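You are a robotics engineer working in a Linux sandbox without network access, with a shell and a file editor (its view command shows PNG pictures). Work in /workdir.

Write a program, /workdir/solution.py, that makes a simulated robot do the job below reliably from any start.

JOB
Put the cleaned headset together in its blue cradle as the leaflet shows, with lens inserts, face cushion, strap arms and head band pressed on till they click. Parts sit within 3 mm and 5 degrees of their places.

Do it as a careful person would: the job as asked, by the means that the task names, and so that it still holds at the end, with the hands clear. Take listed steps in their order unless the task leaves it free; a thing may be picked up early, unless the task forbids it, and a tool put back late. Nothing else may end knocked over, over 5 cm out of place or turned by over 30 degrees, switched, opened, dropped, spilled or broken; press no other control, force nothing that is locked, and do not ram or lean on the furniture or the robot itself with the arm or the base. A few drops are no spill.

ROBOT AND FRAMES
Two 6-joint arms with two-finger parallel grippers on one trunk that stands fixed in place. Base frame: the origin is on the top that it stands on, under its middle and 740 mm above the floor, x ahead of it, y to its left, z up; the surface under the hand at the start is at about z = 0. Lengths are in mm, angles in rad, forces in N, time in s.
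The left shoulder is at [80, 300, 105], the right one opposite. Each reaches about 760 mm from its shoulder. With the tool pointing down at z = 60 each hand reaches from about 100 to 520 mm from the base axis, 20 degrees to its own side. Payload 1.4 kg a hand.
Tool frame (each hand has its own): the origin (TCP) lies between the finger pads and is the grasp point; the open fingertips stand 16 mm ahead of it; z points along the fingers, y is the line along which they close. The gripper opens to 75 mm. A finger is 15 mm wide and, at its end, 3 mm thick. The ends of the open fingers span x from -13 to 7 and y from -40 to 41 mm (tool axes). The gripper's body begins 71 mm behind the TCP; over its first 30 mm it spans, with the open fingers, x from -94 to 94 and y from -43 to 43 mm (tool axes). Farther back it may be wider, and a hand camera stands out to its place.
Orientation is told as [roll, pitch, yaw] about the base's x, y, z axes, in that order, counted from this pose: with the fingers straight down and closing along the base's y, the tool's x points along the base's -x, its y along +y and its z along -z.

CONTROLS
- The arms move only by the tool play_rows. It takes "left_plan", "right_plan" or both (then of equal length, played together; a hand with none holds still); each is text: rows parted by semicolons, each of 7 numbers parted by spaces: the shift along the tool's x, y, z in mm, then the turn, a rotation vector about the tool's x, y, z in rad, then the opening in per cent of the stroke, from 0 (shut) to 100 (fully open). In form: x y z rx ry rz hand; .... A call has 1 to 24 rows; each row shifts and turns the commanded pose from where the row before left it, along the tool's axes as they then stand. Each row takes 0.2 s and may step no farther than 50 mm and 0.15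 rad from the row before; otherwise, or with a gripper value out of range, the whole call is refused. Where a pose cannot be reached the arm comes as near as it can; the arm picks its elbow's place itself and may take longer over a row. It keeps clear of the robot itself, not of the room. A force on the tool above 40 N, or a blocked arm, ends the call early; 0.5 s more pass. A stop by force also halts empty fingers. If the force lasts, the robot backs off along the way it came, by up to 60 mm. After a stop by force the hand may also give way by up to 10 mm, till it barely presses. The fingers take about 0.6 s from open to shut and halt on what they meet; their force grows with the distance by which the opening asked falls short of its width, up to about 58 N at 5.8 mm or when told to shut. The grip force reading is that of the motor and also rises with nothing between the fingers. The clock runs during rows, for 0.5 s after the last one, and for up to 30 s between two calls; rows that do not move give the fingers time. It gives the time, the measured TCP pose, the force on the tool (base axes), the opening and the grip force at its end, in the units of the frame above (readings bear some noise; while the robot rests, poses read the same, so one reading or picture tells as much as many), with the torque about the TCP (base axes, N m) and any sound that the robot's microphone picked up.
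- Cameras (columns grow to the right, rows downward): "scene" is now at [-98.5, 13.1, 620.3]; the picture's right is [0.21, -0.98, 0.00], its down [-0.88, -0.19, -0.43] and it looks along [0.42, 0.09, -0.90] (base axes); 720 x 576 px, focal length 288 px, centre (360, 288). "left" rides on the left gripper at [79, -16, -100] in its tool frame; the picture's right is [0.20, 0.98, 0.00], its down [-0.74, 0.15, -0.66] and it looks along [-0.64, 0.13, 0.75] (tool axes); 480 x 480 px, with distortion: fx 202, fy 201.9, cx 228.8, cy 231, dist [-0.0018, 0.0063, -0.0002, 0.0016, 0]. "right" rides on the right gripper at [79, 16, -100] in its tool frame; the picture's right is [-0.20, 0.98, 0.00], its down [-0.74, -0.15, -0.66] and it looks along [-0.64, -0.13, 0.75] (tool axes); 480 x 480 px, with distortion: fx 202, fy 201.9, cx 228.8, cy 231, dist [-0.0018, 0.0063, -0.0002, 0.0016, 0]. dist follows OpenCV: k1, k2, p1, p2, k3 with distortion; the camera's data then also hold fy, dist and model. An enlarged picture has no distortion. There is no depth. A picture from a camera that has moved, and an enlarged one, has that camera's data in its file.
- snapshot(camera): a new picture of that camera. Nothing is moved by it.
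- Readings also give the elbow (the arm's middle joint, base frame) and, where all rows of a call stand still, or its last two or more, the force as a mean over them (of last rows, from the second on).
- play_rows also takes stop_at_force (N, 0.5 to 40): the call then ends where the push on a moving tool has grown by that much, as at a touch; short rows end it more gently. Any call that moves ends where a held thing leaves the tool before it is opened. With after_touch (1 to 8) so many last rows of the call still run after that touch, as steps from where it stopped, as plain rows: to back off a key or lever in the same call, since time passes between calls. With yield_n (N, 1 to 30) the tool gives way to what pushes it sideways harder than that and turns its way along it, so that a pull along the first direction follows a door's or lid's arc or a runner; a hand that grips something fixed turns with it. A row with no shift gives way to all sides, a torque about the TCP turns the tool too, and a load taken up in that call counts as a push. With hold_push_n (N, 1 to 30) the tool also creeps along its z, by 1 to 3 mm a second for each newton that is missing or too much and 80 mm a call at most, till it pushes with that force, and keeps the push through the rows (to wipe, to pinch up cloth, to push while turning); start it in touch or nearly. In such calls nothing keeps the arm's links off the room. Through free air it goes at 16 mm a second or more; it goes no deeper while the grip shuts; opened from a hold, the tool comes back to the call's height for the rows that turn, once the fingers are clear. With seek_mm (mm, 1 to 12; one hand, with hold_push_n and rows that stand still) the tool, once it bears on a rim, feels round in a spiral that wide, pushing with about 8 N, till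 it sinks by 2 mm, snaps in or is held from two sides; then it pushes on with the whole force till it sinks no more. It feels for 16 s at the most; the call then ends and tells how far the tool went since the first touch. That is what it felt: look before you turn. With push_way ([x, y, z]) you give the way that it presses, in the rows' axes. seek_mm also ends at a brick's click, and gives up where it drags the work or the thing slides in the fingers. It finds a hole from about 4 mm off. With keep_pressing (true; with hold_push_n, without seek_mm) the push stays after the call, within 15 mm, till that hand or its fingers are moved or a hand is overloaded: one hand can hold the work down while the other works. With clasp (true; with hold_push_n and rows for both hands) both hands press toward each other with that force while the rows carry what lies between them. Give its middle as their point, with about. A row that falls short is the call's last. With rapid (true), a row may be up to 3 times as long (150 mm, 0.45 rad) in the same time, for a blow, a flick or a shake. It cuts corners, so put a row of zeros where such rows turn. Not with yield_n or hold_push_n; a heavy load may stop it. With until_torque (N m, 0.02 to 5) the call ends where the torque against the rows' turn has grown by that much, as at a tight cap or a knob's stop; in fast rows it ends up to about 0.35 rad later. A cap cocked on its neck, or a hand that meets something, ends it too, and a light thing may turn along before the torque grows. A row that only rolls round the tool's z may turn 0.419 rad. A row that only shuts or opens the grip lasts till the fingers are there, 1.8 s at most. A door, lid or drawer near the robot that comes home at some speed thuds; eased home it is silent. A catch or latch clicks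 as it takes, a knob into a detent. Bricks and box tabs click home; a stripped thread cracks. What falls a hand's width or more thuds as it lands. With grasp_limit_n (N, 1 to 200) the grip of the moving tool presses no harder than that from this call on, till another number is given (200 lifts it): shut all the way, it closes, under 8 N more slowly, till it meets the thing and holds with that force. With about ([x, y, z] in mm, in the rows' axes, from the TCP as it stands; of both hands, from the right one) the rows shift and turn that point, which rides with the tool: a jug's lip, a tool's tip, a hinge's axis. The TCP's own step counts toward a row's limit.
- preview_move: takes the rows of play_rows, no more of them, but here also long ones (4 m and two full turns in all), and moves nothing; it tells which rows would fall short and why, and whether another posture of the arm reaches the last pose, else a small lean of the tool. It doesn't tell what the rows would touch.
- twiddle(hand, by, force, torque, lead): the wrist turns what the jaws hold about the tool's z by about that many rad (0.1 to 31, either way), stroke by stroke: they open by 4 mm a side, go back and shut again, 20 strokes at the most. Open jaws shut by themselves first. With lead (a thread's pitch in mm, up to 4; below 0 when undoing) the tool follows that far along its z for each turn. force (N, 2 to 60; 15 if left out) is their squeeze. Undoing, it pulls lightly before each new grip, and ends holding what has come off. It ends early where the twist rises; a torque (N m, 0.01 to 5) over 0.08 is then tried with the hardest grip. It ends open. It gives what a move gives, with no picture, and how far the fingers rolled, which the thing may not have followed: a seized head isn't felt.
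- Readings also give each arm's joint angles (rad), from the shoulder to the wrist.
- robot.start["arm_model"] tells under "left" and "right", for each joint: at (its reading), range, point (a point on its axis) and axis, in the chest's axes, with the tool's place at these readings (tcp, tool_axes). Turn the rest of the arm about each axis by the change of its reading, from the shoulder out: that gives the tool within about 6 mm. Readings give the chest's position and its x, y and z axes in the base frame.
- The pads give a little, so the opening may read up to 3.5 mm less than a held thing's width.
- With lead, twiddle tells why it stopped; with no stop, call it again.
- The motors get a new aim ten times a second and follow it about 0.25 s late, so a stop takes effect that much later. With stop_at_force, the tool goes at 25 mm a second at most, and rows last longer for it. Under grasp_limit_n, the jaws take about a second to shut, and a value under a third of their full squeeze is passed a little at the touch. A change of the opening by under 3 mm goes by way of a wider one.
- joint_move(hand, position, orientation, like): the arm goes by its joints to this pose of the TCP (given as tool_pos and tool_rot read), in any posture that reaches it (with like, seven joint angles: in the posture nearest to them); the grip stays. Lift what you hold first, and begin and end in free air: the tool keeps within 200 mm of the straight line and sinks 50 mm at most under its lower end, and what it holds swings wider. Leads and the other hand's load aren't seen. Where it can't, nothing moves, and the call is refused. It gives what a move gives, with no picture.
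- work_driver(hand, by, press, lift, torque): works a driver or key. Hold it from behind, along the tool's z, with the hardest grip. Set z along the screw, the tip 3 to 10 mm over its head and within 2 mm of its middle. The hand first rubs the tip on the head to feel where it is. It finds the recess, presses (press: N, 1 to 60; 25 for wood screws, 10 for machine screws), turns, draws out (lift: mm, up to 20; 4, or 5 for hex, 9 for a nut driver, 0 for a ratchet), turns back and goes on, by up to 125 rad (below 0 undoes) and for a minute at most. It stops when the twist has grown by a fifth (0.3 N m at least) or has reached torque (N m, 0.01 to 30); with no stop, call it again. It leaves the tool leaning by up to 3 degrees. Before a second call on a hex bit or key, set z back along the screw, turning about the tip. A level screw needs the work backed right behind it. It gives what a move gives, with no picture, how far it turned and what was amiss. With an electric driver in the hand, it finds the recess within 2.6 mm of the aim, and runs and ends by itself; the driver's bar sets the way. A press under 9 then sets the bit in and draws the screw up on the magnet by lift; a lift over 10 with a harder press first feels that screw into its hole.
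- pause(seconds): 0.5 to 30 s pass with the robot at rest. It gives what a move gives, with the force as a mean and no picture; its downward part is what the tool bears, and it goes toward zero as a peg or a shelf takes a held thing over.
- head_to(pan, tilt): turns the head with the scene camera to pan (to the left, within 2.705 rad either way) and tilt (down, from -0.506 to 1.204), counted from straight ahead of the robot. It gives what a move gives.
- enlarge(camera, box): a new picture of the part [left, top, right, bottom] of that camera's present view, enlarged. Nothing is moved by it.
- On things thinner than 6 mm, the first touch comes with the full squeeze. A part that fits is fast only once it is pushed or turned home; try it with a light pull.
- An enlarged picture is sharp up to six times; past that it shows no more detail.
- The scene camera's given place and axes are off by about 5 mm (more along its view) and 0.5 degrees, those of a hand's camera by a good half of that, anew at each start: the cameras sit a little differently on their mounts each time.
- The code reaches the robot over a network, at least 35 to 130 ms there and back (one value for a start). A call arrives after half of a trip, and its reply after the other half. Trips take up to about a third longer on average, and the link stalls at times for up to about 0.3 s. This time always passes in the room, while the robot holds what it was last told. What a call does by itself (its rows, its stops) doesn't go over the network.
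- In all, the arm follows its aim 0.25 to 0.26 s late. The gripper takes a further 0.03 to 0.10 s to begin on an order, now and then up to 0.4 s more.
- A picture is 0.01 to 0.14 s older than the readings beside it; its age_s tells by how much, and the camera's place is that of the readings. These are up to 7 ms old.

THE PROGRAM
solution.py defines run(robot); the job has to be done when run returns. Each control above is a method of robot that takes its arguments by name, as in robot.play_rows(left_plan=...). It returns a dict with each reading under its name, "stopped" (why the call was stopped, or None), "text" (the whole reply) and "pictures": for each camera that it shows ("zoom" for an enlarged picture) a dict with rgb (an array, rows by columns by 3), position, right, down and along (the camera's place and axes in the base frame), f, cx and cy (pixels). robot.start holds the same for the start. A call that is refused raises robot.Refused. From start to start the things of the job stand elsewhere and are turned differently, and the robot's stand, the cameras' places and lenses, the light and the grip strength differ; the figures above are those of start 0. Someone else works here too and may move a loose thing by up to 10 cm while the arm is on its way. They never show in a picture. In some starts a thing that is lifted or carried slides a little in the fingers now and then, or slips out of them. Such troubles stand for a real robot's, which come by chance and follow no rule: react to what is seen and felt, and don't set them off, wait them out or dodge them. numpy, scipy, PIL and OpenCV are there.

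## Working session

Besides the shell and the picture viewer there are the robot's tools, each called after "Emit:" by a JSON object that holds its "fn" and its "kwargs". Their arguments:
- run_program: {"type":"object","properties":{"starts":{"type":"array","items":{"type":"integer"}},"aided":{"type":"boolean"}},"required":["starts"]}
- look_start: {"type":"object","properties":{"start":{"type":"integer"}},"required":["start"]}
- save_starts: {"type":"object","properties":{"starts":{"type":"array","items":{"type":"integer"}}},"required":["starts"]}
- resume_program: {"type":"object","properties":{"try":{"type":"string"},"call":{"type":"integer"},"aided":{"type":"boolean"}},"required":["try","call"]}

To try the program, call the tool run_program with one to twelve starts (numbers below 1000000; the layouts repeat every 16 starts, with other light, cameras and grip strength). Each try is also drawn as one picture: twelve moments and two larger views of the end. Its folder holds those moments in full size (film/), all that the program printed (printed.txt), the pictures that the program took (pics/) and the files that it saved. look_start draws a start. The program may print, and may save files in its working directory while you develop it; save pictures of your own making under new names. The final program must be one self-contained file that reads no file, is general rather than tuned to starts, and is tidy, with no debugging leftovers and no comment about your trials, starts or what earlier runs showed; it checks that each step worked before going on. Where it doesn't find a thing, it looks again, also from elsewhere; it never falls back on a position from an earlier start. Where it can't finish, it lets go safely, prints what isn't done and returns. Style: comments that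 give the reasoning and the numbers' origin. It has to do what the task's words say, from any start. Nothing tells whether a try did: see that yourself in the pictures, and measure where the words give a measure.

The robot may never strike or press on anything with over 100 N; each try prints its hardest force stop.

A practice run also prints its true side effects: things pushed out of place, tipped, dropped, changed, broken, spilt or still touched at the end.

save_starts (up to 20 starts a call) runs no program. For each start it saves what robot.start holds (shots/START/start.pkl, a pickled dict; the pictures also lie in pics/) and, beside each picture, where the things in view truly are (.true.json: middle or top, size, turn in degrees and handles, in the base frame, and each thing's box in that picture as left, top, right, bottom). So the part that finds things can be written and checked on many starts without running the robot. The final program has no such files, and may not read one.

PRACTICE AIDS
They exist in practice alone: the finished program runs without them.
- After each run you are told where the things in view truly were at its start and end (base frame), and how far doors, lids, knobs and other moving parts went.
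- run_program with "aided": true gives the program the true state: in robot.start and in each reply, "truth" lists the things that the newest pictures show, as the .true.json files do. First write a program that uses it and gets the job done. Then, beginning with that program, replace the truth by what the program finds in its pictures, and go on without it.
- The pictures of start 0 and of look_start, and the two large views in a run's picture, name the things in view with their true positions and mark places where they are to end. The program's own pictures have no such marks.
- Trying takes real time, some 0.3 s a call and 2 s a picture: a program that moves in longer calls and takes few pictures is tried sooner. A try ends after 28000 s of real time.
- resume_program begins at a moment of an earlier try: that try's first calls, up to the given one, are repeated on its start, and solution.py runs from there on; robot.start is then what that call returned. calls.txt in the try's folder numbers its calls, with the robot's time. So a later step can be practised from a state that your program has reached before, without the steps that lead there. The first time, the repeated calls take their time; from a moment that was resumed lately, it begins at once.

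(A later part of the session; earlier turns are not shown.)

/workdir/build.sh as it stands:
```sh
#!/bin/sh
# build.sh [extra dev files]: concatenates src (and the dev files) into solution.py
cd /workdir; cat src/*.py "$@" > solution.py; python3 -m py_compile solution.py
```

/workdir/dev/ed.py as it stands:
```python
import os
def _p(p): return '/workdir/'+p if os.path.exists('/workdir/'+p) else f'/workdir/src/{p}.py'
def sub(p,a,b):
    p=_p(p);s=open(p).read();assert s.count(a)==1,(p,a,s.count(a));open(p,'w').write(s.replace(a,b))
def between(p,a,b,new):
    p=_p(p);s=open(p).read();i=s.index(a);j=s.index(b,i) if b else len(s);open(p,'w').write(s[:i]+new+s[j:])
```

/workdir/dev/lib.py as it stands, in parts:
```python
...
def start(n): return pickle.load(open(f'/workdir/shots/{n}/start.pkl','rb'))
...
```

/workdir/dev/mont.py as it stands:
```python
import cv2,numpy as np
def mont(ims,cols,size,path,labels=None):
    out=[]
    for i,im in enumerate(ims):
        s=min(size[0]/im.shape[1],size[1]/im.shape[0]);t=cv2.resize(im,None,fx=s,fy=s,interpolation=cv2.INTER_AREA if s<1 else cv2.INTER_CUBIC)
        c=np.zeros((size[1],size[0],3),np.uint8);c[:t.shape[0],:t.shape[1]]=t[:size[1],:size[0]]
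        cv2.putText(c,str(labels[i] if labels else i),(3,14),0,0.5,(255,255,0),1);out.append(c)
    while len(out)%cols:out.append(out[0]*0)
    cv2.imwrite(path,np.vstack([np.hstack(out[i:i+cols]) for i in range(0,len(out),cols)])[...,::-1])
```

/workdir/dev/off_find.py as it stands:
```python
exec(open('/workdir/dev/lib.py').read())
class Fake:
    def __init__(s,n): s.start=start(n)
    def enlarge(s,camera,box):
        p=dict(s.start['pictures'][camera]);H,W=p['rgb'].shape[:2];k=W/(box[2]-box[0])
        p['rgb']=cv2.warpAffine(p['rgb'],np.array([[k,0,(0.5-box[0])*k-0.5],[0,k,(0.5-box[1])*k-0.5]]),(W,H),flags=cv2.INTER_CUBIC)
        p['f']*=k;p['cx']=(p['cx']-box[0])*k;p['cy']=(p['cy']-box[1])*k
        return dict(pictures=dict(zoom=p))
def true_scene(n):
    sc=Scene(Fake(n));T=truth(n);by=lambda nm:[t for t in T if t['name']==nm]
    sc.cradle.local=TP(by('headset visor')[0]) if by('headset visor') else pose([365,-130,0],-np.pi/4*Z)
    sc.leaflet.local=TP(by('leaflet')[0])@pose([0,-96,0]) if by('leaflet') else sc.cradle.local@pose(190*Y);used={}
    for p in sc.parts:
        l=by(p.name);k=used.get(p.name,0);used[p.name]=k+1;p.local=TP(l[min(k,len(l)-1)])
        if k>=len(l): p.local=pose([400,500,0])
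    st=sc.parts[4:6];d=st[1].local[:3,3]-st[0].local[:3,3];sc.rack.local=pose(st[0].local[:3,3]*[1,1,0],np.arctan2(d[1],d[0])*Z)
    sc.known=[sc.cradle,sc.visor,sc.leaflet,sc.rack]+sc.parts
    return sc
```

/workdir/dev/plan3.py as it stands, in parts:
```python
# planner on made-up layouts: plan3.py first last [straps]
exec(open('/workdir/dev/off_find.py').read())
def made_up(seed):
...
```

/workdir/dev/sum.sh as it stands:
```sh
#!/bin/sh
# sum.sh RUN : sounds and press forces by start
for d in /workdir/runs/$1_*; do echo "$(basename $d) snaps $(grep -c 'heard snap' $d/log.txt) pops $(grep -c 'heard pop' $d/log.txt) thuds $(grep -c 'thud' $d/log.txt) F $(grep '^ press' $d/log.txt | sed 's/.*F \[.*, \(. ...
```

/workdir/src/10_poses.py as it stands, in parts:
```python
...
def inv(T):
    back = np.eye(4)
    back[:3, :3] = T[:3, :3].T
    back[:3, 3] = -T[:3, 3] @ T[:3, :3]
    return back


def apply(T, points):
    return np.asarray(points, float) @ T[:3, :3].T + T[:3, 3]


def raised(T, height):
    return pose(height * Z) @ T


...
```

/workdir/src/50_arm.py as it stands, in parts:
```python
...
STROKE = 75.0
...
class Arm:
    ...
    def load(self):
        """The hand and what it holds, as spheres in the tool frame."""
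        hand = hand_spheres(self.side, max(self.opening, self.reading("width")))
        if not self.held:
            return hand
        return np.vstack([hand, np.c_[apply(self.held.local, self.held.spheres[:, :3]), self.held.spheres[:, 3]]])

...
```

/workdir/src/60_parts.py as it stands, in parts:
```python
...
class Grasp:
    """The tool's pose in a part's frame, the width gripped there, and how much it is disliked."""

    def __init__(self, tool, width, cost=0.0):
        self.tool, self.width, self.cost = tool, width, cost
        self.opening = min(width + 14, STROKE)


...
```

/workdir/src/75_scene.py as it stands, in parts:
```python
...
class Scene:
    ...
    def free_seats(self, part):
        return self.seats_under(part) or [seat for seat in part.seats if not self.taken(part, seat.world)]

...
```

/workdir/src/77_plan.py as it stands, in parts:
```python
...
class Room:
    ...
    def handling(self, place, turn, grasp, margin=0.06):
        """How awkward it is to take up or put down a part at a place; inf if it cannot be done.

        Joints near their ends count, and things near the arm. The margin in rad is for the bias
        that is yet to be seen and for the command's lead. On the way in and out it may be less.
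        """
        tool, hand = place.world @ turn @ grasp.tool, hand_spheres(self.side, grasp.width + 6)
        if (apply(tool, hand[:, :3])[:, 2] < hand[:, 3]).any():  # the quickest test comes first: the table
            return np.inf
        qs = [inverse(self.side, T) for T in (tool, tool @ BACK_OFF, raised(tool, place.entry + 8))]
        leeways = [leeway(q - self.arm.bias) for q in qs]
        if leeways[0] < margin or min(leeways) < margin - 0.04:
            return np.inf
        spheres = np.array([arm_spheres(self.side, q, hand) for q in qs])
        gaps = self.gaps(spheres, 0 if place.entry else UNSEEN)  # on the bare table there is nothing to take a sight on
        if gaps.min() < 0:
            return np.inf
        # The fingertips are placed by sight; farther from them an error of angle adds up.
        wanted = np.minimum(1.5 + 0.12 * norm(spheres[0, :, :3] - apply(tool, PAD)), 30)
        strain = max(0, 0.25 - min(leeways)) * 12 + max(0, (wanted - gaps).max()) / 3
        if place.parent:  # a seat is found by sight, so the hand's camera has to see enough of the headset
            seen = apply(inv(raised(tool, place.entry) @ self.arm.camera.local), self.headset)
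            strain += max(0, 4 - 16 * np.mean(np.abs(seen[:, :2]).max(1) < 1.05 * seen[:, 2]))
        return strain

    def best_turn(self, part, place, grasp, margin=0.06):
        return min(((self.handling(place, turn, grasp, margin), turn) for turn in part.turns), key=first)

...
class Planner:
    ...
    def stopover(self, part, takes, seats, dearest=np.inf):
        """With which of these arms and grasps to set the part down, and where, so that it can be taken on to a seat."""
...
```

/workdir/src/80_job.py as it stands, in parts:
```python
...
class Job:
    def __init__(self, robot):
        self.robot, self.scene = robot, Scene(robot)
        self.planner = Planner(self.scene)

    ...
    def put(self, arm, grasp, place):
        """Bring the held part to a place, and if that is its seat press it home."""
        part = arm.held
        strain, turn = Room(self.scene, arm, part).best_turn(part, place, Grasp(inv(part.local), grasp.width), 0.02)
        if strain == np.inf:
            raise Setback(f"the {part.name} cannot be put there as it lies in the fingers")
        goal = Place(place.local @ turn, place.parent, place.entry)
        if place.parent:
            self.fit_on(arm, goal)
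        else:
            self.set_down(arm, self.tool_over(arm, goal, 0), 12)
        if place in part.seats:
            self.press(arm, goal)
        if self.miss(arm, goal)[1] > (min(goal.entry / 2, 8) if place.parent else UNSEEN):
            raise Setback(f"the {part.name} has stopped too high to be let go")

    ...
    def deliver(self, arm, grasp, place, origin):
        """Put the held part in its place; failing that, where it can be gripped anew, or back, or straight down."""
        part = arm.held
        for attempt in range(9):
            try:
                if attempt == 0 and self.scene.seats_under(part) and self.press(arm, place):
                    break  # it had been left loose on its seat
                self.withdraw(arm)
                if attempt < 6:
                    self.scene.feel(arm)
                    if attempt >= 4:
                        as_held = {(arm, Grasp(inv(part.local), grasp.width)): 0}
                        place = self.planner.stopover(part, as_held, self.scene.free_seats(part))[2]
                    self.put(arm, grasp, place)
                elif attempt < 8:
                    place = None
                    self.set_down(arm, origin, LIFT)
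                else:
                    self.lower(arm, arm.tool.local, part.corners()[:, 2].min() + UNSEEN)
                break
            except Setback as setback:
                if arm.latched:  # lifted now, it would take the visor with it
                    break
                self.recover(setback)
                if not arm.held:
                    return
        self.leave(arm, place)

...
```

Emit:
{"fn": "run_program", "kwargs": {"starts": [109,100,125,116,112,113,114,115,117,118]}}

```text
start 109: the program ran to its end; ended at 568 s after 352 calls; force stops 0; side effects: none; picture: runs/031_start109/film.png
truly, at the start (base frame, mm): spacer frame middle [234.0, 500.0, 5.0], turned 104.0 degrees; lens insert middle [361.0, 98.0, 7.0], turned 171.0 degrees; strap arm middle [256.0, -50.0, 68.0], turned -101.0 degrees; lens insert middle [62.0, 114.0, 7.0], turned -69.0 degrees; strap arm middle [246.0, -105.0, 68.0], turned -101.0 degrees; face cushion middle [368.0, -222.0, 16.0], turned 20.0 degrees; head band middle [409.0, -74.0, 46.0], turned -3.0 degrees; leaflet middle [512.0, 229.0, 133.0], turned -89.0 degrees; headset visor middle [260.0, 150.0, 39.0], turned -90.0 degrees; slotted block middle [251.0, -77.0, 15.0], turned -101.0 degrees
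truly, at the end (base frame, mm): spacer frame middle [260.0, 151.0, 58.0], turned -90.0 degrees; lens insert middle [264.0, 182.0, 60.0], turned 20.0 degrees; strap arm middle [260.0, 59.0, 83.0], turned -90.0 degrees; lens insert middle [264.0, 118.0, 60.0], turned 0.0 degrees; strap arm middle [261.0, 242.0, 83.0], turned -90.0 degrees; face cushion middle [260.0, 150.0, 79.0], turned -90.0 degrees; head band middle [260.0, 150.0, 167.0], turned 90.0 degrees; headset visor middle [260.0, 150.0, 39.0], turned -90.0 degrees; leaflet middle [512.0, 229.0, 133.0], turned -89.0 degrees; slotted block middle [251.0, -80.0, 15.0], turned -100.0 degrees
The headset is together. | t 567.5 real 599

start 100: the program ran to its end; ended at 571 s after 349 calls; force stops 0; side effects: none; picture: runs/031_start100/film.png
truly, at the start (base frame, mm): spacer frame middle [418.0, 375.0, 5.0], turned -84.0 degrees; lens insert middle [438.0, 115.0, 7.0], turned 38.0 degrees; strap arm middle [243.0, -67.0, 68.0], turned -116.0 degrees; lens insert middle [242.0, 304.0, 7.0], turned -98.0 degrees; strap arm middle [218.0, -117.0, 68.0], turned -116.0 degrees; face cushion middle [405.0, -128.0, 16.0], turned -75.0 degrees; head band middle [396.0, -264.0, 46.0], turned -6.0 degrees; headset visor middle [310.0, 100.0, 39.0], turned -90.0 degrees; leaflet middle [607.0, 111.0, 133.0], turned -89.0 degrees; slotted block middle [231.0, -92.0, 15.0], turned -116.0 degrees
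truly, at the end (base frame, mm): spacer frame middle [310.0, 100.0, 58.0], turned -90.0 degrees; lens insert middle [314.0, 132.0, 60.0], turned 70.0 degrees; strap arm middle [310.0, 191.0, 83.0], turned -90.0 degrees; lens insert middle [314.0, 68.0, 60.0], turned -80.0 degrees; strap arm middle [310.0, 9.0, 83.0], turned -90.0 degrees; face cushion middle [310.0, 100.0, 79.0], turned -90.0 degrees; head band middle [310.0, 100.0, 167.0], turned 90.0 degrees; headset visor middle [310.0, 100.0, 39.0], turned -90.0 degrees; slotted block middle [232.0, -93.0, 15.0], turned -115.0 degrees; leaflet middle [607.0, 111.0, 133.0], turned -89.0 degrees
something keeps the head band from its place
the head band cannot be put there as it lies in the fingers
the head band cannot be put there as it lies in the fingers
the head band cannot be put there as it lies in the fingers
The headset is together. | t 571.2 real 625

start 125: the program ran to its end; ended at 599 s after 380 calls; force stops 0; side effects: none; picture: runs/031_start125/film.png
truly, at the start (base frame, mm): spacer frame middle [234.0, 500.0, 5.0], turned 104.0 degrees; lens insert middle [361.0, 98.0, 7.0], turned 171.0 degrees; strap arm middle [256.0, -50.0, 68.0], turned -101.0 degrees; lens insert middle [62.0, 114.0, 7.0], turned -69.0 degrees; strap arm middle [246.0, -105.0, 68.0], turned -101.0 degrees; face cushion middle [368.0, -222.0, 16.0], turned 20.0 degrees; head band middle [409.0, -74.0, 46.0], turned -3.0 degrees; leaflet middle [512.0, 229.0, 133.0], turned -89.0 degrees; headset visor middle [260.0, 150.0, 39.0], turned -90.0 degrees; slotted block middle [251.0, -77.0, 15.0], turned -101.0 degrees
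truly, at the end (base frame, mm): spacer frame middle [261.0, 150.0, 58.0], turned -90.0 degrees; lens insert middle [264.0, 182.0, 60.0], turned -87.0 degrees; strap arm middle [260.0, 58.0, 83.0], turned -90.0 degrees; lens insert middle [264.0, 118.0, 60.0], turned -10.0 degrees; strap arm middle [261.0, 241.0, 83.0], turned -90.0 degrees; face cushion middle [260.0, 150.0, 79.0], turned -90.0 degrees; head band middle [260.0, 150.0, 167.0], turned 90.0 degrees; headset visor middle [260.0, 150.0, 39.0], turned -90.0 degrees; leaflet middle [512.0, 229.0, 133.0], turned -89.0 degrees; slotted block middle [251.0, -80.0, 15.0], turned -101.0 degrees
the spacer frame is not seen where it should be
the face cushion cannot be put there as it lies in the fingers
the face cushion cannot be put there as it lies in the fingers
the face cushion cannot be put there as it lies in the fingers
the face cushion cannot be put there as it lies in the fingers
no place to set the face cushion down
no place to set the face cushion down
The headset is together. | t 599.2 real 645

start 116: the program ran to its end; ended at 490 s after 307 calls; force stops 0; side effects: none; picture: runs/031_start116/film.png
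truly, at the start (base frame, mm): spacer frame middle [418.0, 375.0, 5.0], turned -84.0 degrees; lens insert middle [438.0, 115.0, 7.0], turned 38.0 degrees; strap arm middle [243.0, -67.0, 68.0], turned -116.0 degrees; lens insert middle [242.0, 304.0, 7.0], turned -98.0 degrees; strap arm middle [218.0, -117.0, 68.0], turned -116.0 degrees; face cushion middle [405.0, -128.0, 16.0], turned -75.0 degrees; head band middle [396.0, -264.0, 46.0], turned -6.0 degrees; headset visor middle [310.0, 100.0, 39.0], turned -90.0 degrees; leaflet middle [607.0, 111.0, 133.0], turned -89.0 degrees; slotted block middle [231.0, -92.0, 15.0], turned -116.0 degrees
truly, at the end (base frame, mm): spacer frame middle [310.0, 100.0, 58.0], turned -90.0 degrees; lens insert middle [314.0, 132.0, 60.0], turned 125.0 degrees; strap arm middle [310.0, 191.0, 83.0], turned -90.0 degrees; lens insert middle [314.0, 68.0, 60.0], turned -90.0 degrees; strap arm middle [310.0, 8.0, 83.0], turned -90.0 degrees; face cushion middle [310.0, 100.0, 79.0], turned -90.0 degrees; head band middle [310.0, 100.0, 167.0], turned 90.0 degrees; headset visor middle [310.0, 100.0, 39.0], turned -90.0 degrees; slotted block middle [231.0, -93.0, 15.0], turned -117.0 degrees; leaflet middle [607.0, 111.0, 133.0], turned -89.0 degrees
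The headset is together. | t 489.5 real 554

start 112: the program ran to its end; ended at 564 s after 339 calls; force stops 0; side effects: none; picture: runs/031_start112/film.png
truly, at the start (base frame, mm): spacer frame middle [132.0, 483.0, 5.0], turned -82.0 degrees; lens insert middle [431.0, 120.0, 7.0], turned 28.0 degrees; strap arm middle [171.0, 19.0, 68.0], turned -74.0 degrees; lens insert middle [443.0, 390.0, 7.0], turned -99.0 degrees; strap arm middle [186.0, -35.0, 68.0], turned -74.0 degrees; face cushion middle [417.0, -82.0, 16.0], turned -87.0 degrees; head band middle [452.0, -280.0, 46.0], turned 147.0 degrees; headset visor middle [310.0, 150.0, 39.0], turned -90.0 degrees; leaflet middle [596.0, 79.0, 133.0], turned -84.0 degrees; slotted block middle [179.0, -8.0, 15.0], turned -74.0 degrees
truly, at the end (base frame, mm): spacer frame middle [310.0, 150.0, 58.0], turned -90.0 degrees; lens insert middle [314.0, 182.0, 60.0], turned 60.0 degrees; strap arm middle [309.0, 241.0, 83.0], turned -90.0 degrees; lens insert middle [314.0, 118.0, 60.0], turned -75.0 degrees; strap arm middle [310.0, 59.0, 83.0], turned -90.0 degrees; face cushion middle [310.0, 150.0, 79.0], turned -90.0 degrees; head band middle [310.0, 150.0, 167.0], turned -89.0 degrees; headset visor middle [310.0, 150.0, 39.0], turned -90.0 degrees; slotted block middle [179.0, -8.0, 15.0], turned -74.0 degrees
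the lens insert is not seen where it should be
The headset is together. | t 563.9 real 566

start 113: the program ran to its end; ended at 482 s after 315 calls; force stops 0; side effects: none; picture: runs/031_start113/film.png
truly, at the start (base frame, mm): spacer frame middle [411.0, 316.0, 5.0], turned 29.0 degrees; lens insert middle [162.0, 84.0, 7.0], turned -31.0 degrees; strap arm middle [229.0, -105.0, 68.0], turned -96.0 degrees; lens insert middle [453.0, 78.0, 7.0], turned -104.0 degrees; strap arm middle [223.0, -161.0, 68.0], turned -96.0 degrees; face cushion middle [363.0, -153.0, 16.0], turned 176.0 degrees; head band middle [365.0, -351.0, 46.0], turned -16.0 degrees; slotted block middle [226.0, -133.0, 15.0], turned -96.0 degrees; headset visor middle [310.0, 50.0, 39.0], turned -90.0 degrees; leaflet middle [619.0, 50.0, 133.0], turned -90.0 degrees
truly, at the end (base frame, mm): spacer frame middle [310.0, 50.0, 58.0], turned -90.0 degrees; lens insert middle [314.0, 82.0, 60.0], turned 55.0 degrees; strap arm middle [310.0, 141.0, 83.0], turned -91.0 degrees; lens insert middle [314.0, 18.0, 60.0], turned -99.0 degrees; strap arm middle [310.0, -42.0, 83.0], turned -90.0 degrees; face cushion middle [310.0, 50.0, 79.0], turned -90.0 degrees; head band middle [310.0, 50.0, 167.0], turned 90.0 degrees; slotted block middle [226.0, -135.0, 15.0], turned -96.0 degrees; headset visor middle [310.0, 50.0, 39.0], turned -90.0 degrees
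The headset is together. | t 481.7 real 523

start 114: the program ran to its end; ended at 578 s after 367 calls; force stops 0; side effects: none; picture: runs/031_start114/film.png
truly, at the start (base frame, mm): spacer frame middle [416.0, 542.0, 5.0], turned 115.0 degrees; lens insert middle [227.0, 297.0, 7.0], turned 149.0 degrees; strap arm middle [288.0, -64.0, 68.0], turned -93.0 degrees; lens insert middle [386.0, 397.0, 7.0], turned 97.0 degrees; strap arm middle [285.0, -120.0, 68.0], turned -93.0 degrees; face cushion middle [392.0, -130.0, 16.0], turned -90.0 degrees; head band middle [93.0, 147.0, 46.0], turned 34.0 degrees; headset visor middle [310.0, 150.0, 39.0], turned -90.0 degrees; leaflet middle [566.0, 171.0, 133.0], turned -91.0 degrees; slotted block middle [287.0, -92.0, 15.0], turned -93.0 degrees
truly, at the end (base frame, mm): spacer frame middle [310.0, 151.0, 58.0], turned -90.0 degrees; lens insert middle [314.0, 182.0, 60.0], turned 86.0 degrees; strap arm middle [310.0, 242.0, 83.0], turned -90.0 degrees; lens insert middle [314.0, 118.0, 60.0], turned 130.0 degrees; strap arm middle [311.0, 59.0, 83.0], turned -90.0 degrees; face cushion middle [310.0, 150.0, 79.0], turned -90.0 degrees; head band middle [310.0, 150.0, 167.0], turned 90.0 degrees; headset visor middle [310.0, 150.0, 39.0], turned -90.0 degrees; slotted block middle [289.0, -94.0, 15.0], turned -93.0 degrees; leaflet middle [566.0, 171.0, 133.0], turned -91.0 degrees
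the lens insert is not seen where it should be
The headset is together. | t 577.7 real 625

start 115: the program ran to its end; ended at 449 s after 279 calls; force stops 0; side effects: none; picture: runs/031_start115/film.png
truly, at the start (base frame, mm): spacer frame middle [401.0, 264.0, 5.0], turned -5.0 degrees; lens insert middle [138.0, 7.0, 7.0], turned -5.0 degrees; strap arm middle [184.0, -175.0, 68.0], turned -76.0 degrees; lens insert middle [241.0, 143.0, 7.0], turned -136.0 degrees; strap arm middle [198.0, -229.0, 68.0], turned -76.0 degrees; face cushion middle [453.0, -195.0, 16.0], turned -81.0 degrees; head band middle [262.0, -351.0, 46.0], turned -162.0 degrees; slotted block middle [191.0, -202.0, 15.0], turned -76.0 degrees; headset visor middle [310.0, -50.0, 39.0], turned -90.0 degrees; leaflet middle [619.0, -50.0, 133.0], turned -90.0 degrees
truly, at the end (base frame, mm): spacer frame middle [310.0, -50.0, 58.0], turned -90.0 degrees; lens insert middle [314.0, -82.0, 60.0], turned -40.0 degrees; strap arm middle [310.0, 41.0, 83.0], turned -90.0 degrees; lens insert middle [314.0, -18.0, 60.0], turned 145.0 degrees; strap arm middle [310.0, -141.0, 83.0], turned -90.0 degrees; face cushion middle [310.0, -50.0, 79.0], turned -90.0 degrees; head band middle [310.0, -50.0, 167.0], turned -90.0 degrees; slotted block middle [194.0, -200.0, 15.0], turned -75.0 degrees; headset visor middle [310.0, -50.0, 39.0], turned -90.0 degrees
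The headset is together. | t 448.9 real 497

start 117: the program ran to its end; ended at 508 s after 312 calls; force stops 0; side effects: none; picture: runs/031_start117/film.png
truly, at the start (base frame, mm): spacer frame middle [180.0, 483.0, 5.0], turned 4.0 degrees; lens insert middle [321.0, 507.0, 7.0], turned 125.0 degrees; strap arm middle [225.0, 42.0, 68.0], turned -54.0 degrees; lens insert middle [400.0, 566.0, 7.0], turned 72.0 degrees; strap arm middle [258.0, -3.0, 68.0], turned -54.0 degrees; face cushion middle [253.0, -205.0, 16.0], turned 30.0 degrees; head band middle [427.0, 8.0, 46.0], turned 73.0 degrees; slotted block middle [242.0, 20.0, 15.0], turned -54.0 degrees; headset visor middle [310.0, 250.0, 39.0], turned -90.0 degrees
truly, at the end (base frame, mm): spacer frame middle [310.0, 250.0, 58.0], turned -90.0 degrees; lens insert middle [314.0, 218.0, 60.0], turned 127.0 degrees; strap arm middle [310.0, 341.0, 83.0], turned 90.0 degrees; lens insert middle [314.0, 282.0, 60.0], turned 65.0 degrees; strap arm middle [310.0, 158.0, 83.0], turned -90.0 degrees; face cushion middle [310.0, 250.0, 79.0], turned -90.0 degrees; head band middle [310.0, 250.0, 167.0], turned 90.0 degrees; headset visor middle [310.0, 250.0, 39.0], turned -90.0 degrees; slotted block middle [243.0, 18.0, 15.0], turned -54.0 degrees; leaflet middle [612.0, 320.0, 133.0], turned -90.0 degrees
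The headset is together. | t 508.3 real 568

start 118: the program ran to its end; ended at 496 s after 319 calls; force stops 0; side effects: none; picture: runs/031_start118/film.png
truly, at the start (base frame, mm): spacer frame middle [353.0, 350.0, 5.0], turned -121.0 degrees; lens insert middle [167.0, 162.0, 7.0], turned 108.0 degrees; strap arm middle [204.0, -42.0, 68.0], turned -103.0 degrees; lens insert middle [185.0, 249.0, 7.0], turned 33.0 degrees; strap arm middle [191.0, -97.0, 68.0], turned -103.0 degrees; face cushion middle [442.0, -71.0, 16.0], turned -75.0 degrees; head band middle [366.0, -213.0, 46.0], turned -8.0 degrees; headset visor middle [310.0, 100.0, 39.0], turned -90.0 degrees; leaflet middle [619.0, 100.0, 133.0], turned -90.0 degrees; slotted block middle [198.0, -69.0, 15.0], turned -103.0 degrees
truly, at the end (base frame, mm): spacer frame middle [310.0, 100.0, 58.0], turned -90.0 degrees; lens insert middle [314.0, 132.0, 60.0], turned 137.0 degrees; strap arm middle [310.0, 191.0, 83.0], turned -90.0 degrees; lens insert middle [314.0, 68.0, 60.0], turned 50.0 degrees; strap arm middle [310.0, 8.0, 83.0], turned -90.0 degrees; face cushion middle [310.0, 100.0, 79.0], turned -90.0 degrees; head band middle [310.0, 100.0, 167.0], turned 90.0 degrees; headset visor middle [310.0, 100.0, 39.0], turned -90.0 degrees; slotted block middle [197.0, -72.0, 15.0], turned -102.0 degrees
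The headset is together. | t 495.6 real 559
```

```bash
cd /workdir; dev/sum.sh 031 | cut -c1-50; grep -n "== face\|why\|no place" runs/031_start125/log.txt | sed 's/  */ /g' | cut -c1-190 | head -12
```

```text
031_start100 snaps 6 pops 0 thuds 0 F 2.4 3.5 0.2 
031_start109 snaps 6 pops 0 thuds 0 F 7.2 7.9 0.6 
031_start112 snaps 6 pops 0 thuds 0 F 6.9 6.9 0.1 
031_start113 snaps 6 pops 0 thuds 0 F 5.0 3.0 -0.9
031_start114 snaps 6 pops 0 thuds 0 F 9.9 4.1 0.9 
031_start115 snaps 6 pops 0 thuds 0 F 4.6 6.2 1.0 
031_start116 snaps 6 pops 0 thuds 0 F 2.1 5.5 -0.1
031_start117 snaps 6 pops 0 thuds 0 F 10.6 5.5 0.7
031_start118 snaps 6 pops 0 thuds 0 F 3.2 3.8 -1.8
031_start125 snaps 6 pops 0 thuds 0 F 2.4 5.8 -0.1
103:== face cushion [ 375.8 -210.9 20.5] right w 12.6 lean 0 STOP [ 360. -220. 0. -90.] t 232.9 real 315
109: why plan leeway 0.364 0.364 0.364 q [ 11. 33. 187. 94. 157. 168.] bias [ 25. 51. -77. 46. 11. -18.] gap [ 2.5 37.5 10.5] [11 11 13]
110: why held leeway 0.364 0.364 0.364 q [ 11. 36. 185. 97. 157. 168.] bias [ 25. 51. -77. 46. 11. -18.] gap [-0.1 34.9 7.9] [14 14 14]
113: why plan leeway 0.364 0.364 0.364 q [ 11. 33. 187. 94. 157. 168.] bias [ 25. 51. -77. 46. 11. -18.] gap [ 2.5 37.5 10.5] [11 11 13]
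114: why held leeway 0.365 0.365 0.365 q [ 11. 36. 184. 97. 157. 168.] bias [ 25. 51. -77. 46. 11. -18.] gap [-0.6 34.4 7.4] [13 13 13]
117: why plan leeway 0.364 0.364 0.364 q [ 11. 33. 187. 94. 157. 168.] bias [ 25. 51. -77. 46. 11. -18.] gap [ 2.5 37.5 10.5] [11 11 13]
118: why held leeway 0.365 0.365 0.365 q [ 11. 36. 184. 97. 157. 168.] bias [ 25. 51. -77. 46. 11. -18.] gap [-0.7 34.2 7.3] [13 13 13]
121: why plan leeway 0.364 0.364 0.364 q [ 11. 33. 187. 94. 157. 168.] bias [ 25. 51. -77. 46. 11. -18.] gap [ 2.5 37.5 10.5] [11 11 13]
122: why held leeway 0.365 0.365 0.365 q [ 11. 36. 184. 97. 157. 168.] bias [ 25. 51. -77. 46. 11. -18.] gap [-0.7 34.2 7.3] [13 13 13]
125:no place to set the face cushion down
127:no place to set the face cushion down
134:== face cushion [ 376.2 -211.2 20.4] right w 12.6 lean 0 STOP [ 360. -220. 0. -90.] t 288.6 real 368
```

```bash
cd /workdir && sed -n '/== head band/,$p' runs/031_start100/log.txt | sed 's/  */ /g; s/\[ /[/g' | cut -c1-200 | head -42
```

```text
== head band [395.1 -268.1 -6.4] right w 33.5 lean 36 seat [307.9 95.4 121.6 -89.9] t 433.8 real 495
 sight [103] 1 ban97 | [-1.2 1.3 2. -0.4 0.1 0.2] 
 sight [104] 1 ban97 | [-0.2 0.2 -0.2 -0.1 -0.1 0.1] 
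 sight [105] 1 ban92 | [0.3 0.8 -0.2 -0.1 -0. 0. ] 
 held 33.3 off plan [0.6 0. 0.1 0. 0.2 0. ]
 feel [106] 2 ban93 | [0. 0. 0. 0. 0. 0.] [1.9 0.2 3.2 0.2 -2.9 0.2]
 sight [107, 108] 2 cra85/93 vis91/74 arm0/92 cus95/97 fra0/96 ins0/82 ban95/92 ins89 arm98 | [3. 3.8 4.7 0. 0.8 -0. ] [0.1 -0.1 -0.1 0. 0. 0. ]
 sight [109] 2 ban94 cra95 vis90 cus95 fra0 | [-0.8 1.5 0.4 -0.1 -0.1 -0.1] [0. 0. 0. 0. -0. 0.]
 trim left [-0.2 -0.5 -12.1 -0.8 -0.6 -17.5] leeway 0.01
 fit_on FAIL off [-0.6 0.5 9.7 1.2 1.7 0.2] F [-5.0, -4.9, -4.2] clicks False t 472.0
something keeps the head band from its place
 feel [110] 2 ban95 | [0. 0. 0. 0. 0. 0.] [0. -0.1 0.1 0.1 0. 0. ]
 why plan leeway -0.925 -0.952 -0.965 q [107. 104. 24. 243. 186. 273.] bias [0. -49. 93. -34. 16. 15.] gap [9.2 20. 18.2] [29 22 22]
 why held leeway -0.899 -0.928 -0.938 q [107. 102. 24. 240. 185. 271.] bias [0. -49. 93. -34. 16. 15.] gap [8.2 19. 18. ] [13 14 14]
 why plan leeway 0.374 0.253 0.167 q [94. 48. 100. 113. 122. -54.] bias [0. -49. 93. -34. 16. 15.] gap [76.9 119.9 116.6] [81 0 0]
 why held leeway 0.257 0.117 -0.090 q [95. 55. 86. 124. 124. -55.] bias [0. -49. 93. -34. 16. 15.] gap [88.7 116.7 111.5] [11 0 0]
the head band cannot be put there as it lies in the fingers
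 feel [111] 2 ban94 | [0. 0. 0. 0. 0. 0.] [-0. 0.1 0. -0.1 -0. -0. ]
 why plan leeway -0.925 -0.952 -0.965 q [107. 104. 24. 243. 186. 273.] bias [0. -49. 93. -34. 16. 15.] gap [9.2 20. 18.2] [29 22 22]
 why held leeway -0.899 -0.928 -0.939 q [107. 102. 24. 240. 185. 271.] bias [0. -49. 93. -34. 16. 15.] gap [8.4 19.1 18.1] [13 14 14]
 why plan leeway 0.374 0.253 0.167 q [94. 48. 100. 113. 122. -54.] bias [0. -49. 93. -34. 16. 15.] gap [76.9 119.9 116.6] [81 0 0]
 why held leeway 0.259 0.118 -0.087 q [95. 55. 86. 124. 124. -55.] bias [0. -49. 93. -34. 16. 15.] gap [88.7 116.8 111.6] [11 0 0]
the head band cannot be put there as it lies in the fingers
 feel [112] 2 ban93 | [0. 0. 0. 0. 0. 0.] [-0.1 -0.4 0.1 0.6 -0. -0. ]
 why plan leeway -0.925 -0.952 -0.965 q [107. 104. 24. 243. 186. 273.] bias [0. -49. 93. -34. 16. 15.] gap [9.2 20. 18.2] [29 22 22]
 why held leeway -0.896 -0.925 -0.935 q [107. 102. 24. 240. 185. 271.] bias [0. -49. 93. -34. 16. 15.] gap [7.4 18.6 17.4] [13 14 14]
 why plan leeway 0.374 0.253 0.167 q [94. 48. 100. 113. 122. -54.] bias [0. -49. 93. -34. 16. 15.] gap [76.9 119.9 116.6] [81 0 0]
 why held leeway 0.244 0.100 -0.127 q [94. 56. 84. 126. 123. -55.] bias [0. -49. 93. -34. 16. 15.] gap [88.5 116.2 110.7] [11 0 0]
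the head band cannot be put there as it lies in the fingers
 feel [113] 2 ban92 | [0. 0. 0. 0. 0. 0.] [0. 0. -0. 0. -0. -0.]
 lowered to [1.9 4.3 3.1] clicks False
 miss 6.2 4.2 F [0.3, 1.9, 7.1]
 confirm [114] head head band True [97] [139.1 58.9 -0. -59.3] from guess 4
== head band [139.1 58.9 -59.3] right w 33.5 lean 44 seat [308. 95.4 121.6 -90. ] t 510.2 real 571
 sight [115] 1 cra87 ban97 | [3.3 3. 1.1 -0.3 0.9 0.1] 
 sight [116] 1 cra87 ban96 cus87 | [-0.7 0.5 1.8 -0.2 0. -0.3] 
 sight [117] 1 cra77 vis96 ban93 arm0 cus85 fra0 | [0.7 -2.5 -1. -0.2 0. 0.3] 
 held 33.3 off plan [-0.3 0. -0.4 0. 0.5 0. ]
 feel [118] 2 ban91 | [0. 0. 0. 0. 0. 0.] [-0.7 -0. -0.7 -0.8 -0.6 -0.1]
 sight [119, 120] 2 arm0/96 cus97/96 fra0/96 ins0/84 ban88/88 cra95 vis74 ins89 arm100 | [-4.4 1.5 0.8 -0.4 0.2 -0.7] [-0. -0. 0.2 0.1 0.3 0. ]
 sight [121, 122] 2 cra0/96 vis0/76 arm0/98 cus96/94 fra0/95 ins92/85 ban97/94 ins86 arm100 | [0.5 -0.9 -0.1 0.1 0.3 0.1] [-0.1 -0. 0.1 0. -0. -0. ]
 sight [123, 124] 2 cra0/95 vis0/77 arm0/97 cus95/93 fra0/96 ins92/86 ban97/94 ins86 arm100 | [0.2 -0.5 0.1 0.1 -0. 0.1] [0.1 -0. -0.1 0.1 -0.1 -0. ]
```

```bash
cd /workdir && cat > /tmp/e.py <<'EOF'
import sys; sys.path.insert(0,'/workdir/dev')
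from ed import *
sub('60_parts','''    def __init__(self, tool, width, cost=0.0):
        self.tool, self.width, self.cost = tool, width, cost
        self.opening = min(width + 14, STROKE)
''','''    def __init__(self, tool, width, cost=0.0, overhang=0.0):
        self.tool, self.width, self.cost, self.overhang = tool, width, cost, overhang
        self.opening = min(width + 14, STROKE)

    def as_held(self, part):
        """The grasp as it has turned out. Fingertips that stand out 5 mm below the part still let it down gently."""
        return Grasp(inv(part.local), self.width, overhang=5)
''')
sub('77_plan','''        if (apply(tool, hand[:, :3])[:, 2] < hand[:, 3]).any():  # the quickest test comes first: the table
            return np.inf
''','''        sunk = (hand[:, 3] - apply(tool, hand[:, :3])[:, 2]).max()
        if sunk > grasp.overhang:  # the quickest test comes first: the table
            return np.inf
        tool = raised(tool, max(sunk + 0.1, 0))
''')
sub('80_job','best_turn(part, place, Grasp(inv(part.local), grasp.width), 0.02)','best_turn(part, place, grasp.as_held(part), 0.02)')
sub('80_job','''                        as_held = {(arm, Grasp(inv(part.local), grasp.width)): 0}
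                        place = self.planner.stopover(part, as_held, self.scene.free_seats(part))[2]
''','''                        takes = {(arm, grasp.as_held(part)): 0}
                        place = self.planner.stopover(part, takes, self.scene.free_seats(part))[2]
''')
EOF
python /tmp/e.py && ./build.sh && awk 'length>120{print FILENAME":"FNR": "length}' src/*.py; for d in runs/026_*; do echo "$d: $(grep -h DROP $d/log.txt | sed 's/  */ /g' | tr '\n' ';') $(grep -v '^ \|^==\|^zoom\|DROP' $d/log.txt | sort | uniq -c | sed 's/  */ /g' | cut -c1-60 | tr '\n' ';')" | cut -c1-330; done; cat /tmp/want.py
```

```text
runs/026_start0: DROP strap arm [249. 107. 96.];DROP strap arm [271. 50. 99.];  1 Not fitted: strap arm, head band; 1 left arm: stopped in row 1 (left hand): the force on the ; 2 the held thing left the tool; 1 the strap arm cannot be brought to its place; 5 the strap arm is not seen where it should be; 1 the strap arm will not 
runs/026_start1: DROP strap arm [286. -13. 111.];DROP strap arm [ 271. -106. 73.];  1 Not fitted: strap arm, strap arm, head band; 2 the held thing left the tool; 7 the strap arm cannot be brought to its place; 1 the strap arm is not seen where it should be; 1 the strap arm will not go on, and the later parts must wa;
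runs/026_start13: DROP strap arm [ 225. -108. 171.];DROP strap arm [280. 85. 100.];  1 Not fitted: strap arm, head band; 2 the held thing left the tool; 7 the strap arm cannot be brought to its place; 1 the strap arm will not go on, and the later parts must wa;
runs/026_start2: DROP strap arm [ 289. -117. 147.];DROP strap arm [336. 54. 101.];  1 Not fitted: strap arm, head band; 2 the held thing left the tool; 2 the strap arm cannot be brought to its place; 1 the strap arm did not slip on; 5 the strap arm is not seen where it should be; 1 the strap arm will not go on, and the later par
runs/026_start3: DROP strap arm [ 258. -191. 72.];DROP strap arm [ 321. -138. 128.];  1 Not fitted: strap arm, strap arm, head band; 2 the held thing left the tool; 8 the strap arm is not seen where it should be; 1 the strap arm will not go on, and the later parts must wa;
runs/026_start4: DROP strap arm [ 221. -104. 234.];DROP strap arm [229. -39. 99.];  1 Not fitted: strap arm, head band; 6 no place to set the strap arm down; 1 right arm: stopped in row 3 (right hand): the force on th; 12 the cradle is not seen where it should be; 2 the held thing left the tool; 2 the strap arm cannot be brought
runs/026_start5: DROP strap arm [278. 93. 62.];DROP strap arm [304. 93. 63.];  1 Not fitted: strap arm, head band; 1 left arm: a row fell short; 2 left arm: out of reach; 2 no place to set the strap arm down; 2 the held thing left the tool; 2 the strap arm cannot be put there as it lies in the finge; 1 the strap arm is not seen 
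runs/026_start6: DROP strap arm [ 201. -102. 136.];DROP strap arm [171. 139. 94.];  1 Not fitted: strap arm, head band; 2 the held thing left the tool; 7 the strap arm cannot be brought to its place; 1 the strap arm will not go on, and the later parts must wa;
runs/026_start7: DROP strap arm [ 498. -300. 166.];DROP strap arm [ 462. -269. 55.];  1 Not fitted: strap arm, strap arm, head band; 2 the fingers missed the strap arm; 2 the held thing left the tool; 6 the strap arm cannot be brought to its place; 1 the strap arm will not go on, and the later parts must wa;
runs/026_start8: DROP strap arm [247. -7. 69.];DROP strap arm [265. 120. 93.];  1 Not fitted: strap arm, strap arm, head band; 1 left arm: stopped in row 7 (left hand): the force on the ; 2 the held thing left the tool; 1 the strap arm cannot be brought to its place; 6 the strap arm cannot be made out in the fingers; 5 the strap
WANT_DROP=WANT_FIT=('strap arm',)
```

```bash
cd /workdir && cat dev/plan3.py; cat dev/lib.py | head -40
```

```text
# planner on made-up layouts: plan3.py first last [straps]
exec(open('/workdir/dev/off_find.py').read())
def made_up(seed):
    rng=np.random.default_rng(seed);n=int(rng.choice([5,9,5,9,0,2,13,7,3,12,4,8,1,10,6,14]));sc=true_scene(n)
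    things=[sc.rack]+[p for p in sc.parts if p.name!='strap arm'];straps=sc.parts[4:6]
    def pts(t): return apply(t.world,t.cloud[::7])[:,:2]
    for t in things*2:
        before=t.local
        for _ in range(60):
            yaw=rng.uniform(-.7,.7)-np.pi/2+(n==7)*np.pi/4 if t is sc.rack else rng.uniform(0,6.3)
            t.local=pose([*(before[:2,3]+rng.uniform(-70,70,2)),0],yaw*Z)
            p=pts(t);m=p.mean(0)
            others=np.vstack([pts(o) for o in things+[sc.cradle] if o is not t]+[apply(sc.leaflet.world,[[x,0,0] for x in range(-210,211,10)])[:,:2]])
            reach=min(norm(m-arm_base(s)[:2]) for s in SIDES)
            if cKDTree(others).query(p)[0].min()>(40 if t is sc.rack else 28) and (norm(p[:,None]-BODY[:12+1,:2])-BODY[:12+1,3]).min()>0 and 160<reach<470 and m[0]>60: break
        else: t.local=before
    for s,slot in zip(straps,SLOTS): s.local=sc.rack.world@pose(slot)
    for a in sc.arms: a.bias=rng.normal(0,.02,6)
    sc.bare|=(TABLE[...,0]>0)&(TABLE[...,0]<560)&(TABLE[...,1]>sc.cradle.world[1,3]-520)&(TABLE[...,1]<sc.cradle.world[1,3]+450)
    return n,sc
def play(sc,skip):
    pl=Planner(sc);out=[]
    for p in sc.parts[:4] if skip else []:
        p.seat=sc.free_seats(p)[0];p.local=p.seat.world;p.ride(sc.visor)
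    for _ in range(14):
        todo=[p for p in sc.parts if p.seat is None]
        if not todo:break
        try: part,arm,g,place=pl.plan([p for p in todo if p.name==todo[0].name])
        except Setback as e: out.append('FAIL '+todo[0].name.split()[-1]);todo[0].seat=sc.free_seats(todo[0])[0];todo[0].local=todo[0].seat.world;todo[0].ride(sc.visor);continue
        r=Room(sc,arm,part,True);c=r.best_turn(part,Place(part.world,None,20),g)[0];d=r.best_turn(part,place,g)[0]
        if c+d>2 or place not in part.seats or g.cost>1.9: out.append(f"{part.name.split()[0][:4]} {arm.side[0]} w{g.width:.0f} l{np.degrees(np.arccos(-g.tool[2,2])):.0f} {c:.1f}+{d:.1f}"+('' if place in part.seats else f' STOP{twist(place.world)[[0,1,2]].round()}'))
        part.local=place.world
        if place in part.seats: part.seat=place;part.ride(sc.visor)
    else: out.append('FAIL endless')
    return out
if __name__=='__main__':
  seeds=range(int(sys.argv[1]),int(sys.argv[2])) if ',' not in sys.argv[1] else map(int,sys.argv[1].strip(',').split(','))
  for seed in seeds:
    n,sc=made_up(seed);t0=time.time();rack=twist(sc.rack.world@pose(28*X))
    print(seed,f'L{n} rack {rack[0]:.0f},{rack[1]:.0f},{np.degrees(rack[5]):.0f}:',' | '.join(play(sc,'straps' in sys.argv)),f'{time.time()-t0:.0f}s',flush=True)
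import glob,pickle,json,sys,time
for _f in sorted(glob.glob('/workdir/src/*.py')): exec(compile(open(_f).read(),_f,'exec'))
sys.path.insert(0,'/workdir/dev')
from mont import mont
np.set_printoptions(precision=2,suppress=True,linewidth=200)
def start(n): return pickle.load(open(f'/workdir/shots/{n}/start.pkl','rb'))
def truth(n):
    out={}
    for f in glob.glob(f'/workdir/shots/{n}/pics/*.true.json'):
        for t in json.load(open(f))['things']: out[t['name'],tuple(t['centre'])]=t
    return list(out.values())
def TP(t): return pose([*t['centre'][:2],t['foot_top_z'][0] if t['name']=='strap arm' else 0],np.radians(t['yaw'])*Z)
def overlay(view,things,k=1.5):
    im=cv2.resize((255*(view.rgb/255.)**0.7).astype(np.uint8),None,fx=k,fy=k,interpolation=cv2.INTER_CUBIC)
    for th in things:
        p,n=view.outline(th)
        if not len(p): continue
        px=view.pixels(apply(th.world,p));off,_=view.edges_across(px,n,3)
        for u,r in zip(px,np.abs(off).min(1)):
            cv2.circle(im,tuple(int(v*16) for v in u*k-0.5),14,(0,255,0) if r<1.2 else (255,0,0),-1,cv2.LINE_AA,4)
    return im
```

```bash
cd /workdir && python - <<'EOF'
import pickle,glob,json
import numpy as np
for n in range(16):
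    s=pickle.load(open(f'shots/{n}/start.pkl','rb'))
    p=s['pictures']['scene']
    print(n,np.round(s['head pan, tilt'],2),np.round(p['position']),round(p['f']),np.round(s['left_tool_pos']),np.round(s['right_tool_pos']))
EOF
```

```text
0 [0.21 1.12] [-98.  13. 620.] 288 [398. 293. 115.] [ 400. -294.  122.]
1 [-0.05  1.04] [-91.  -4. 626.] 302 [399. 293. 115.] [ 399. -292.  122.]
2 [0.34 0.99] [-92.  24. 630.] 285 [399. 293. 116.] [ 398. -292.  123.]
3 [-0.21  1.02] [-91. -14. 627.] 352 [396. 292. 119.] [ 400. -293.  122.]
4 [0.16 1.01] [-90.  11. 628.] 312 [399. 292. 116.] [ 399. -292.  123.]
5 [0.29 1.11] [-99.  18. 621.] 360 [187. 630. 108.] [ 400. -293.  122.]
6 [0.18 0.99] [-89.  13. 629.] 320 [400. 292. 114.] [ 400. -293.  122.]
7 [-0.22  0.99] [-89. -16. 630.] 290 [309. 293. 180.] [ 186. -628.  117.]
8 [-0.03  1.04] [-91.  -2. 626.] 369 [395. 292. 121.] [ 400. -293.  122.]
9 [0.26 1.19] [-104.   15.  616.] 306 [188. 630. 108.] [ 401. -293.  123.]
10 [-0.12  0.96] [-86.  -9. 632.] 312 [399. 292. 116.] [ 400. -293.  122.]
11 [0.12 1.06] [-93.   8. 625.] 310 [399. 292. 115.] [ 399. -293.  122.]
12 [-0.17  1.11] [-97. -11. 621.] 326 [400. 292. 115.] [ 400. -291.  122.]
13 [0.19 1.14] [-100.   12.  619.] 276 [399. 293. 116.] [ 401. -293.  123.]
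14 [-0.01  1.02] [-90.  -0. 627.] 269 [400. 292. 115.] [ 400. -292.  122.]
15 [-0.04  1.03] [-90.  -3. 627.] 273 [398. 292. 115.] [ 400. -293.  122.]
```

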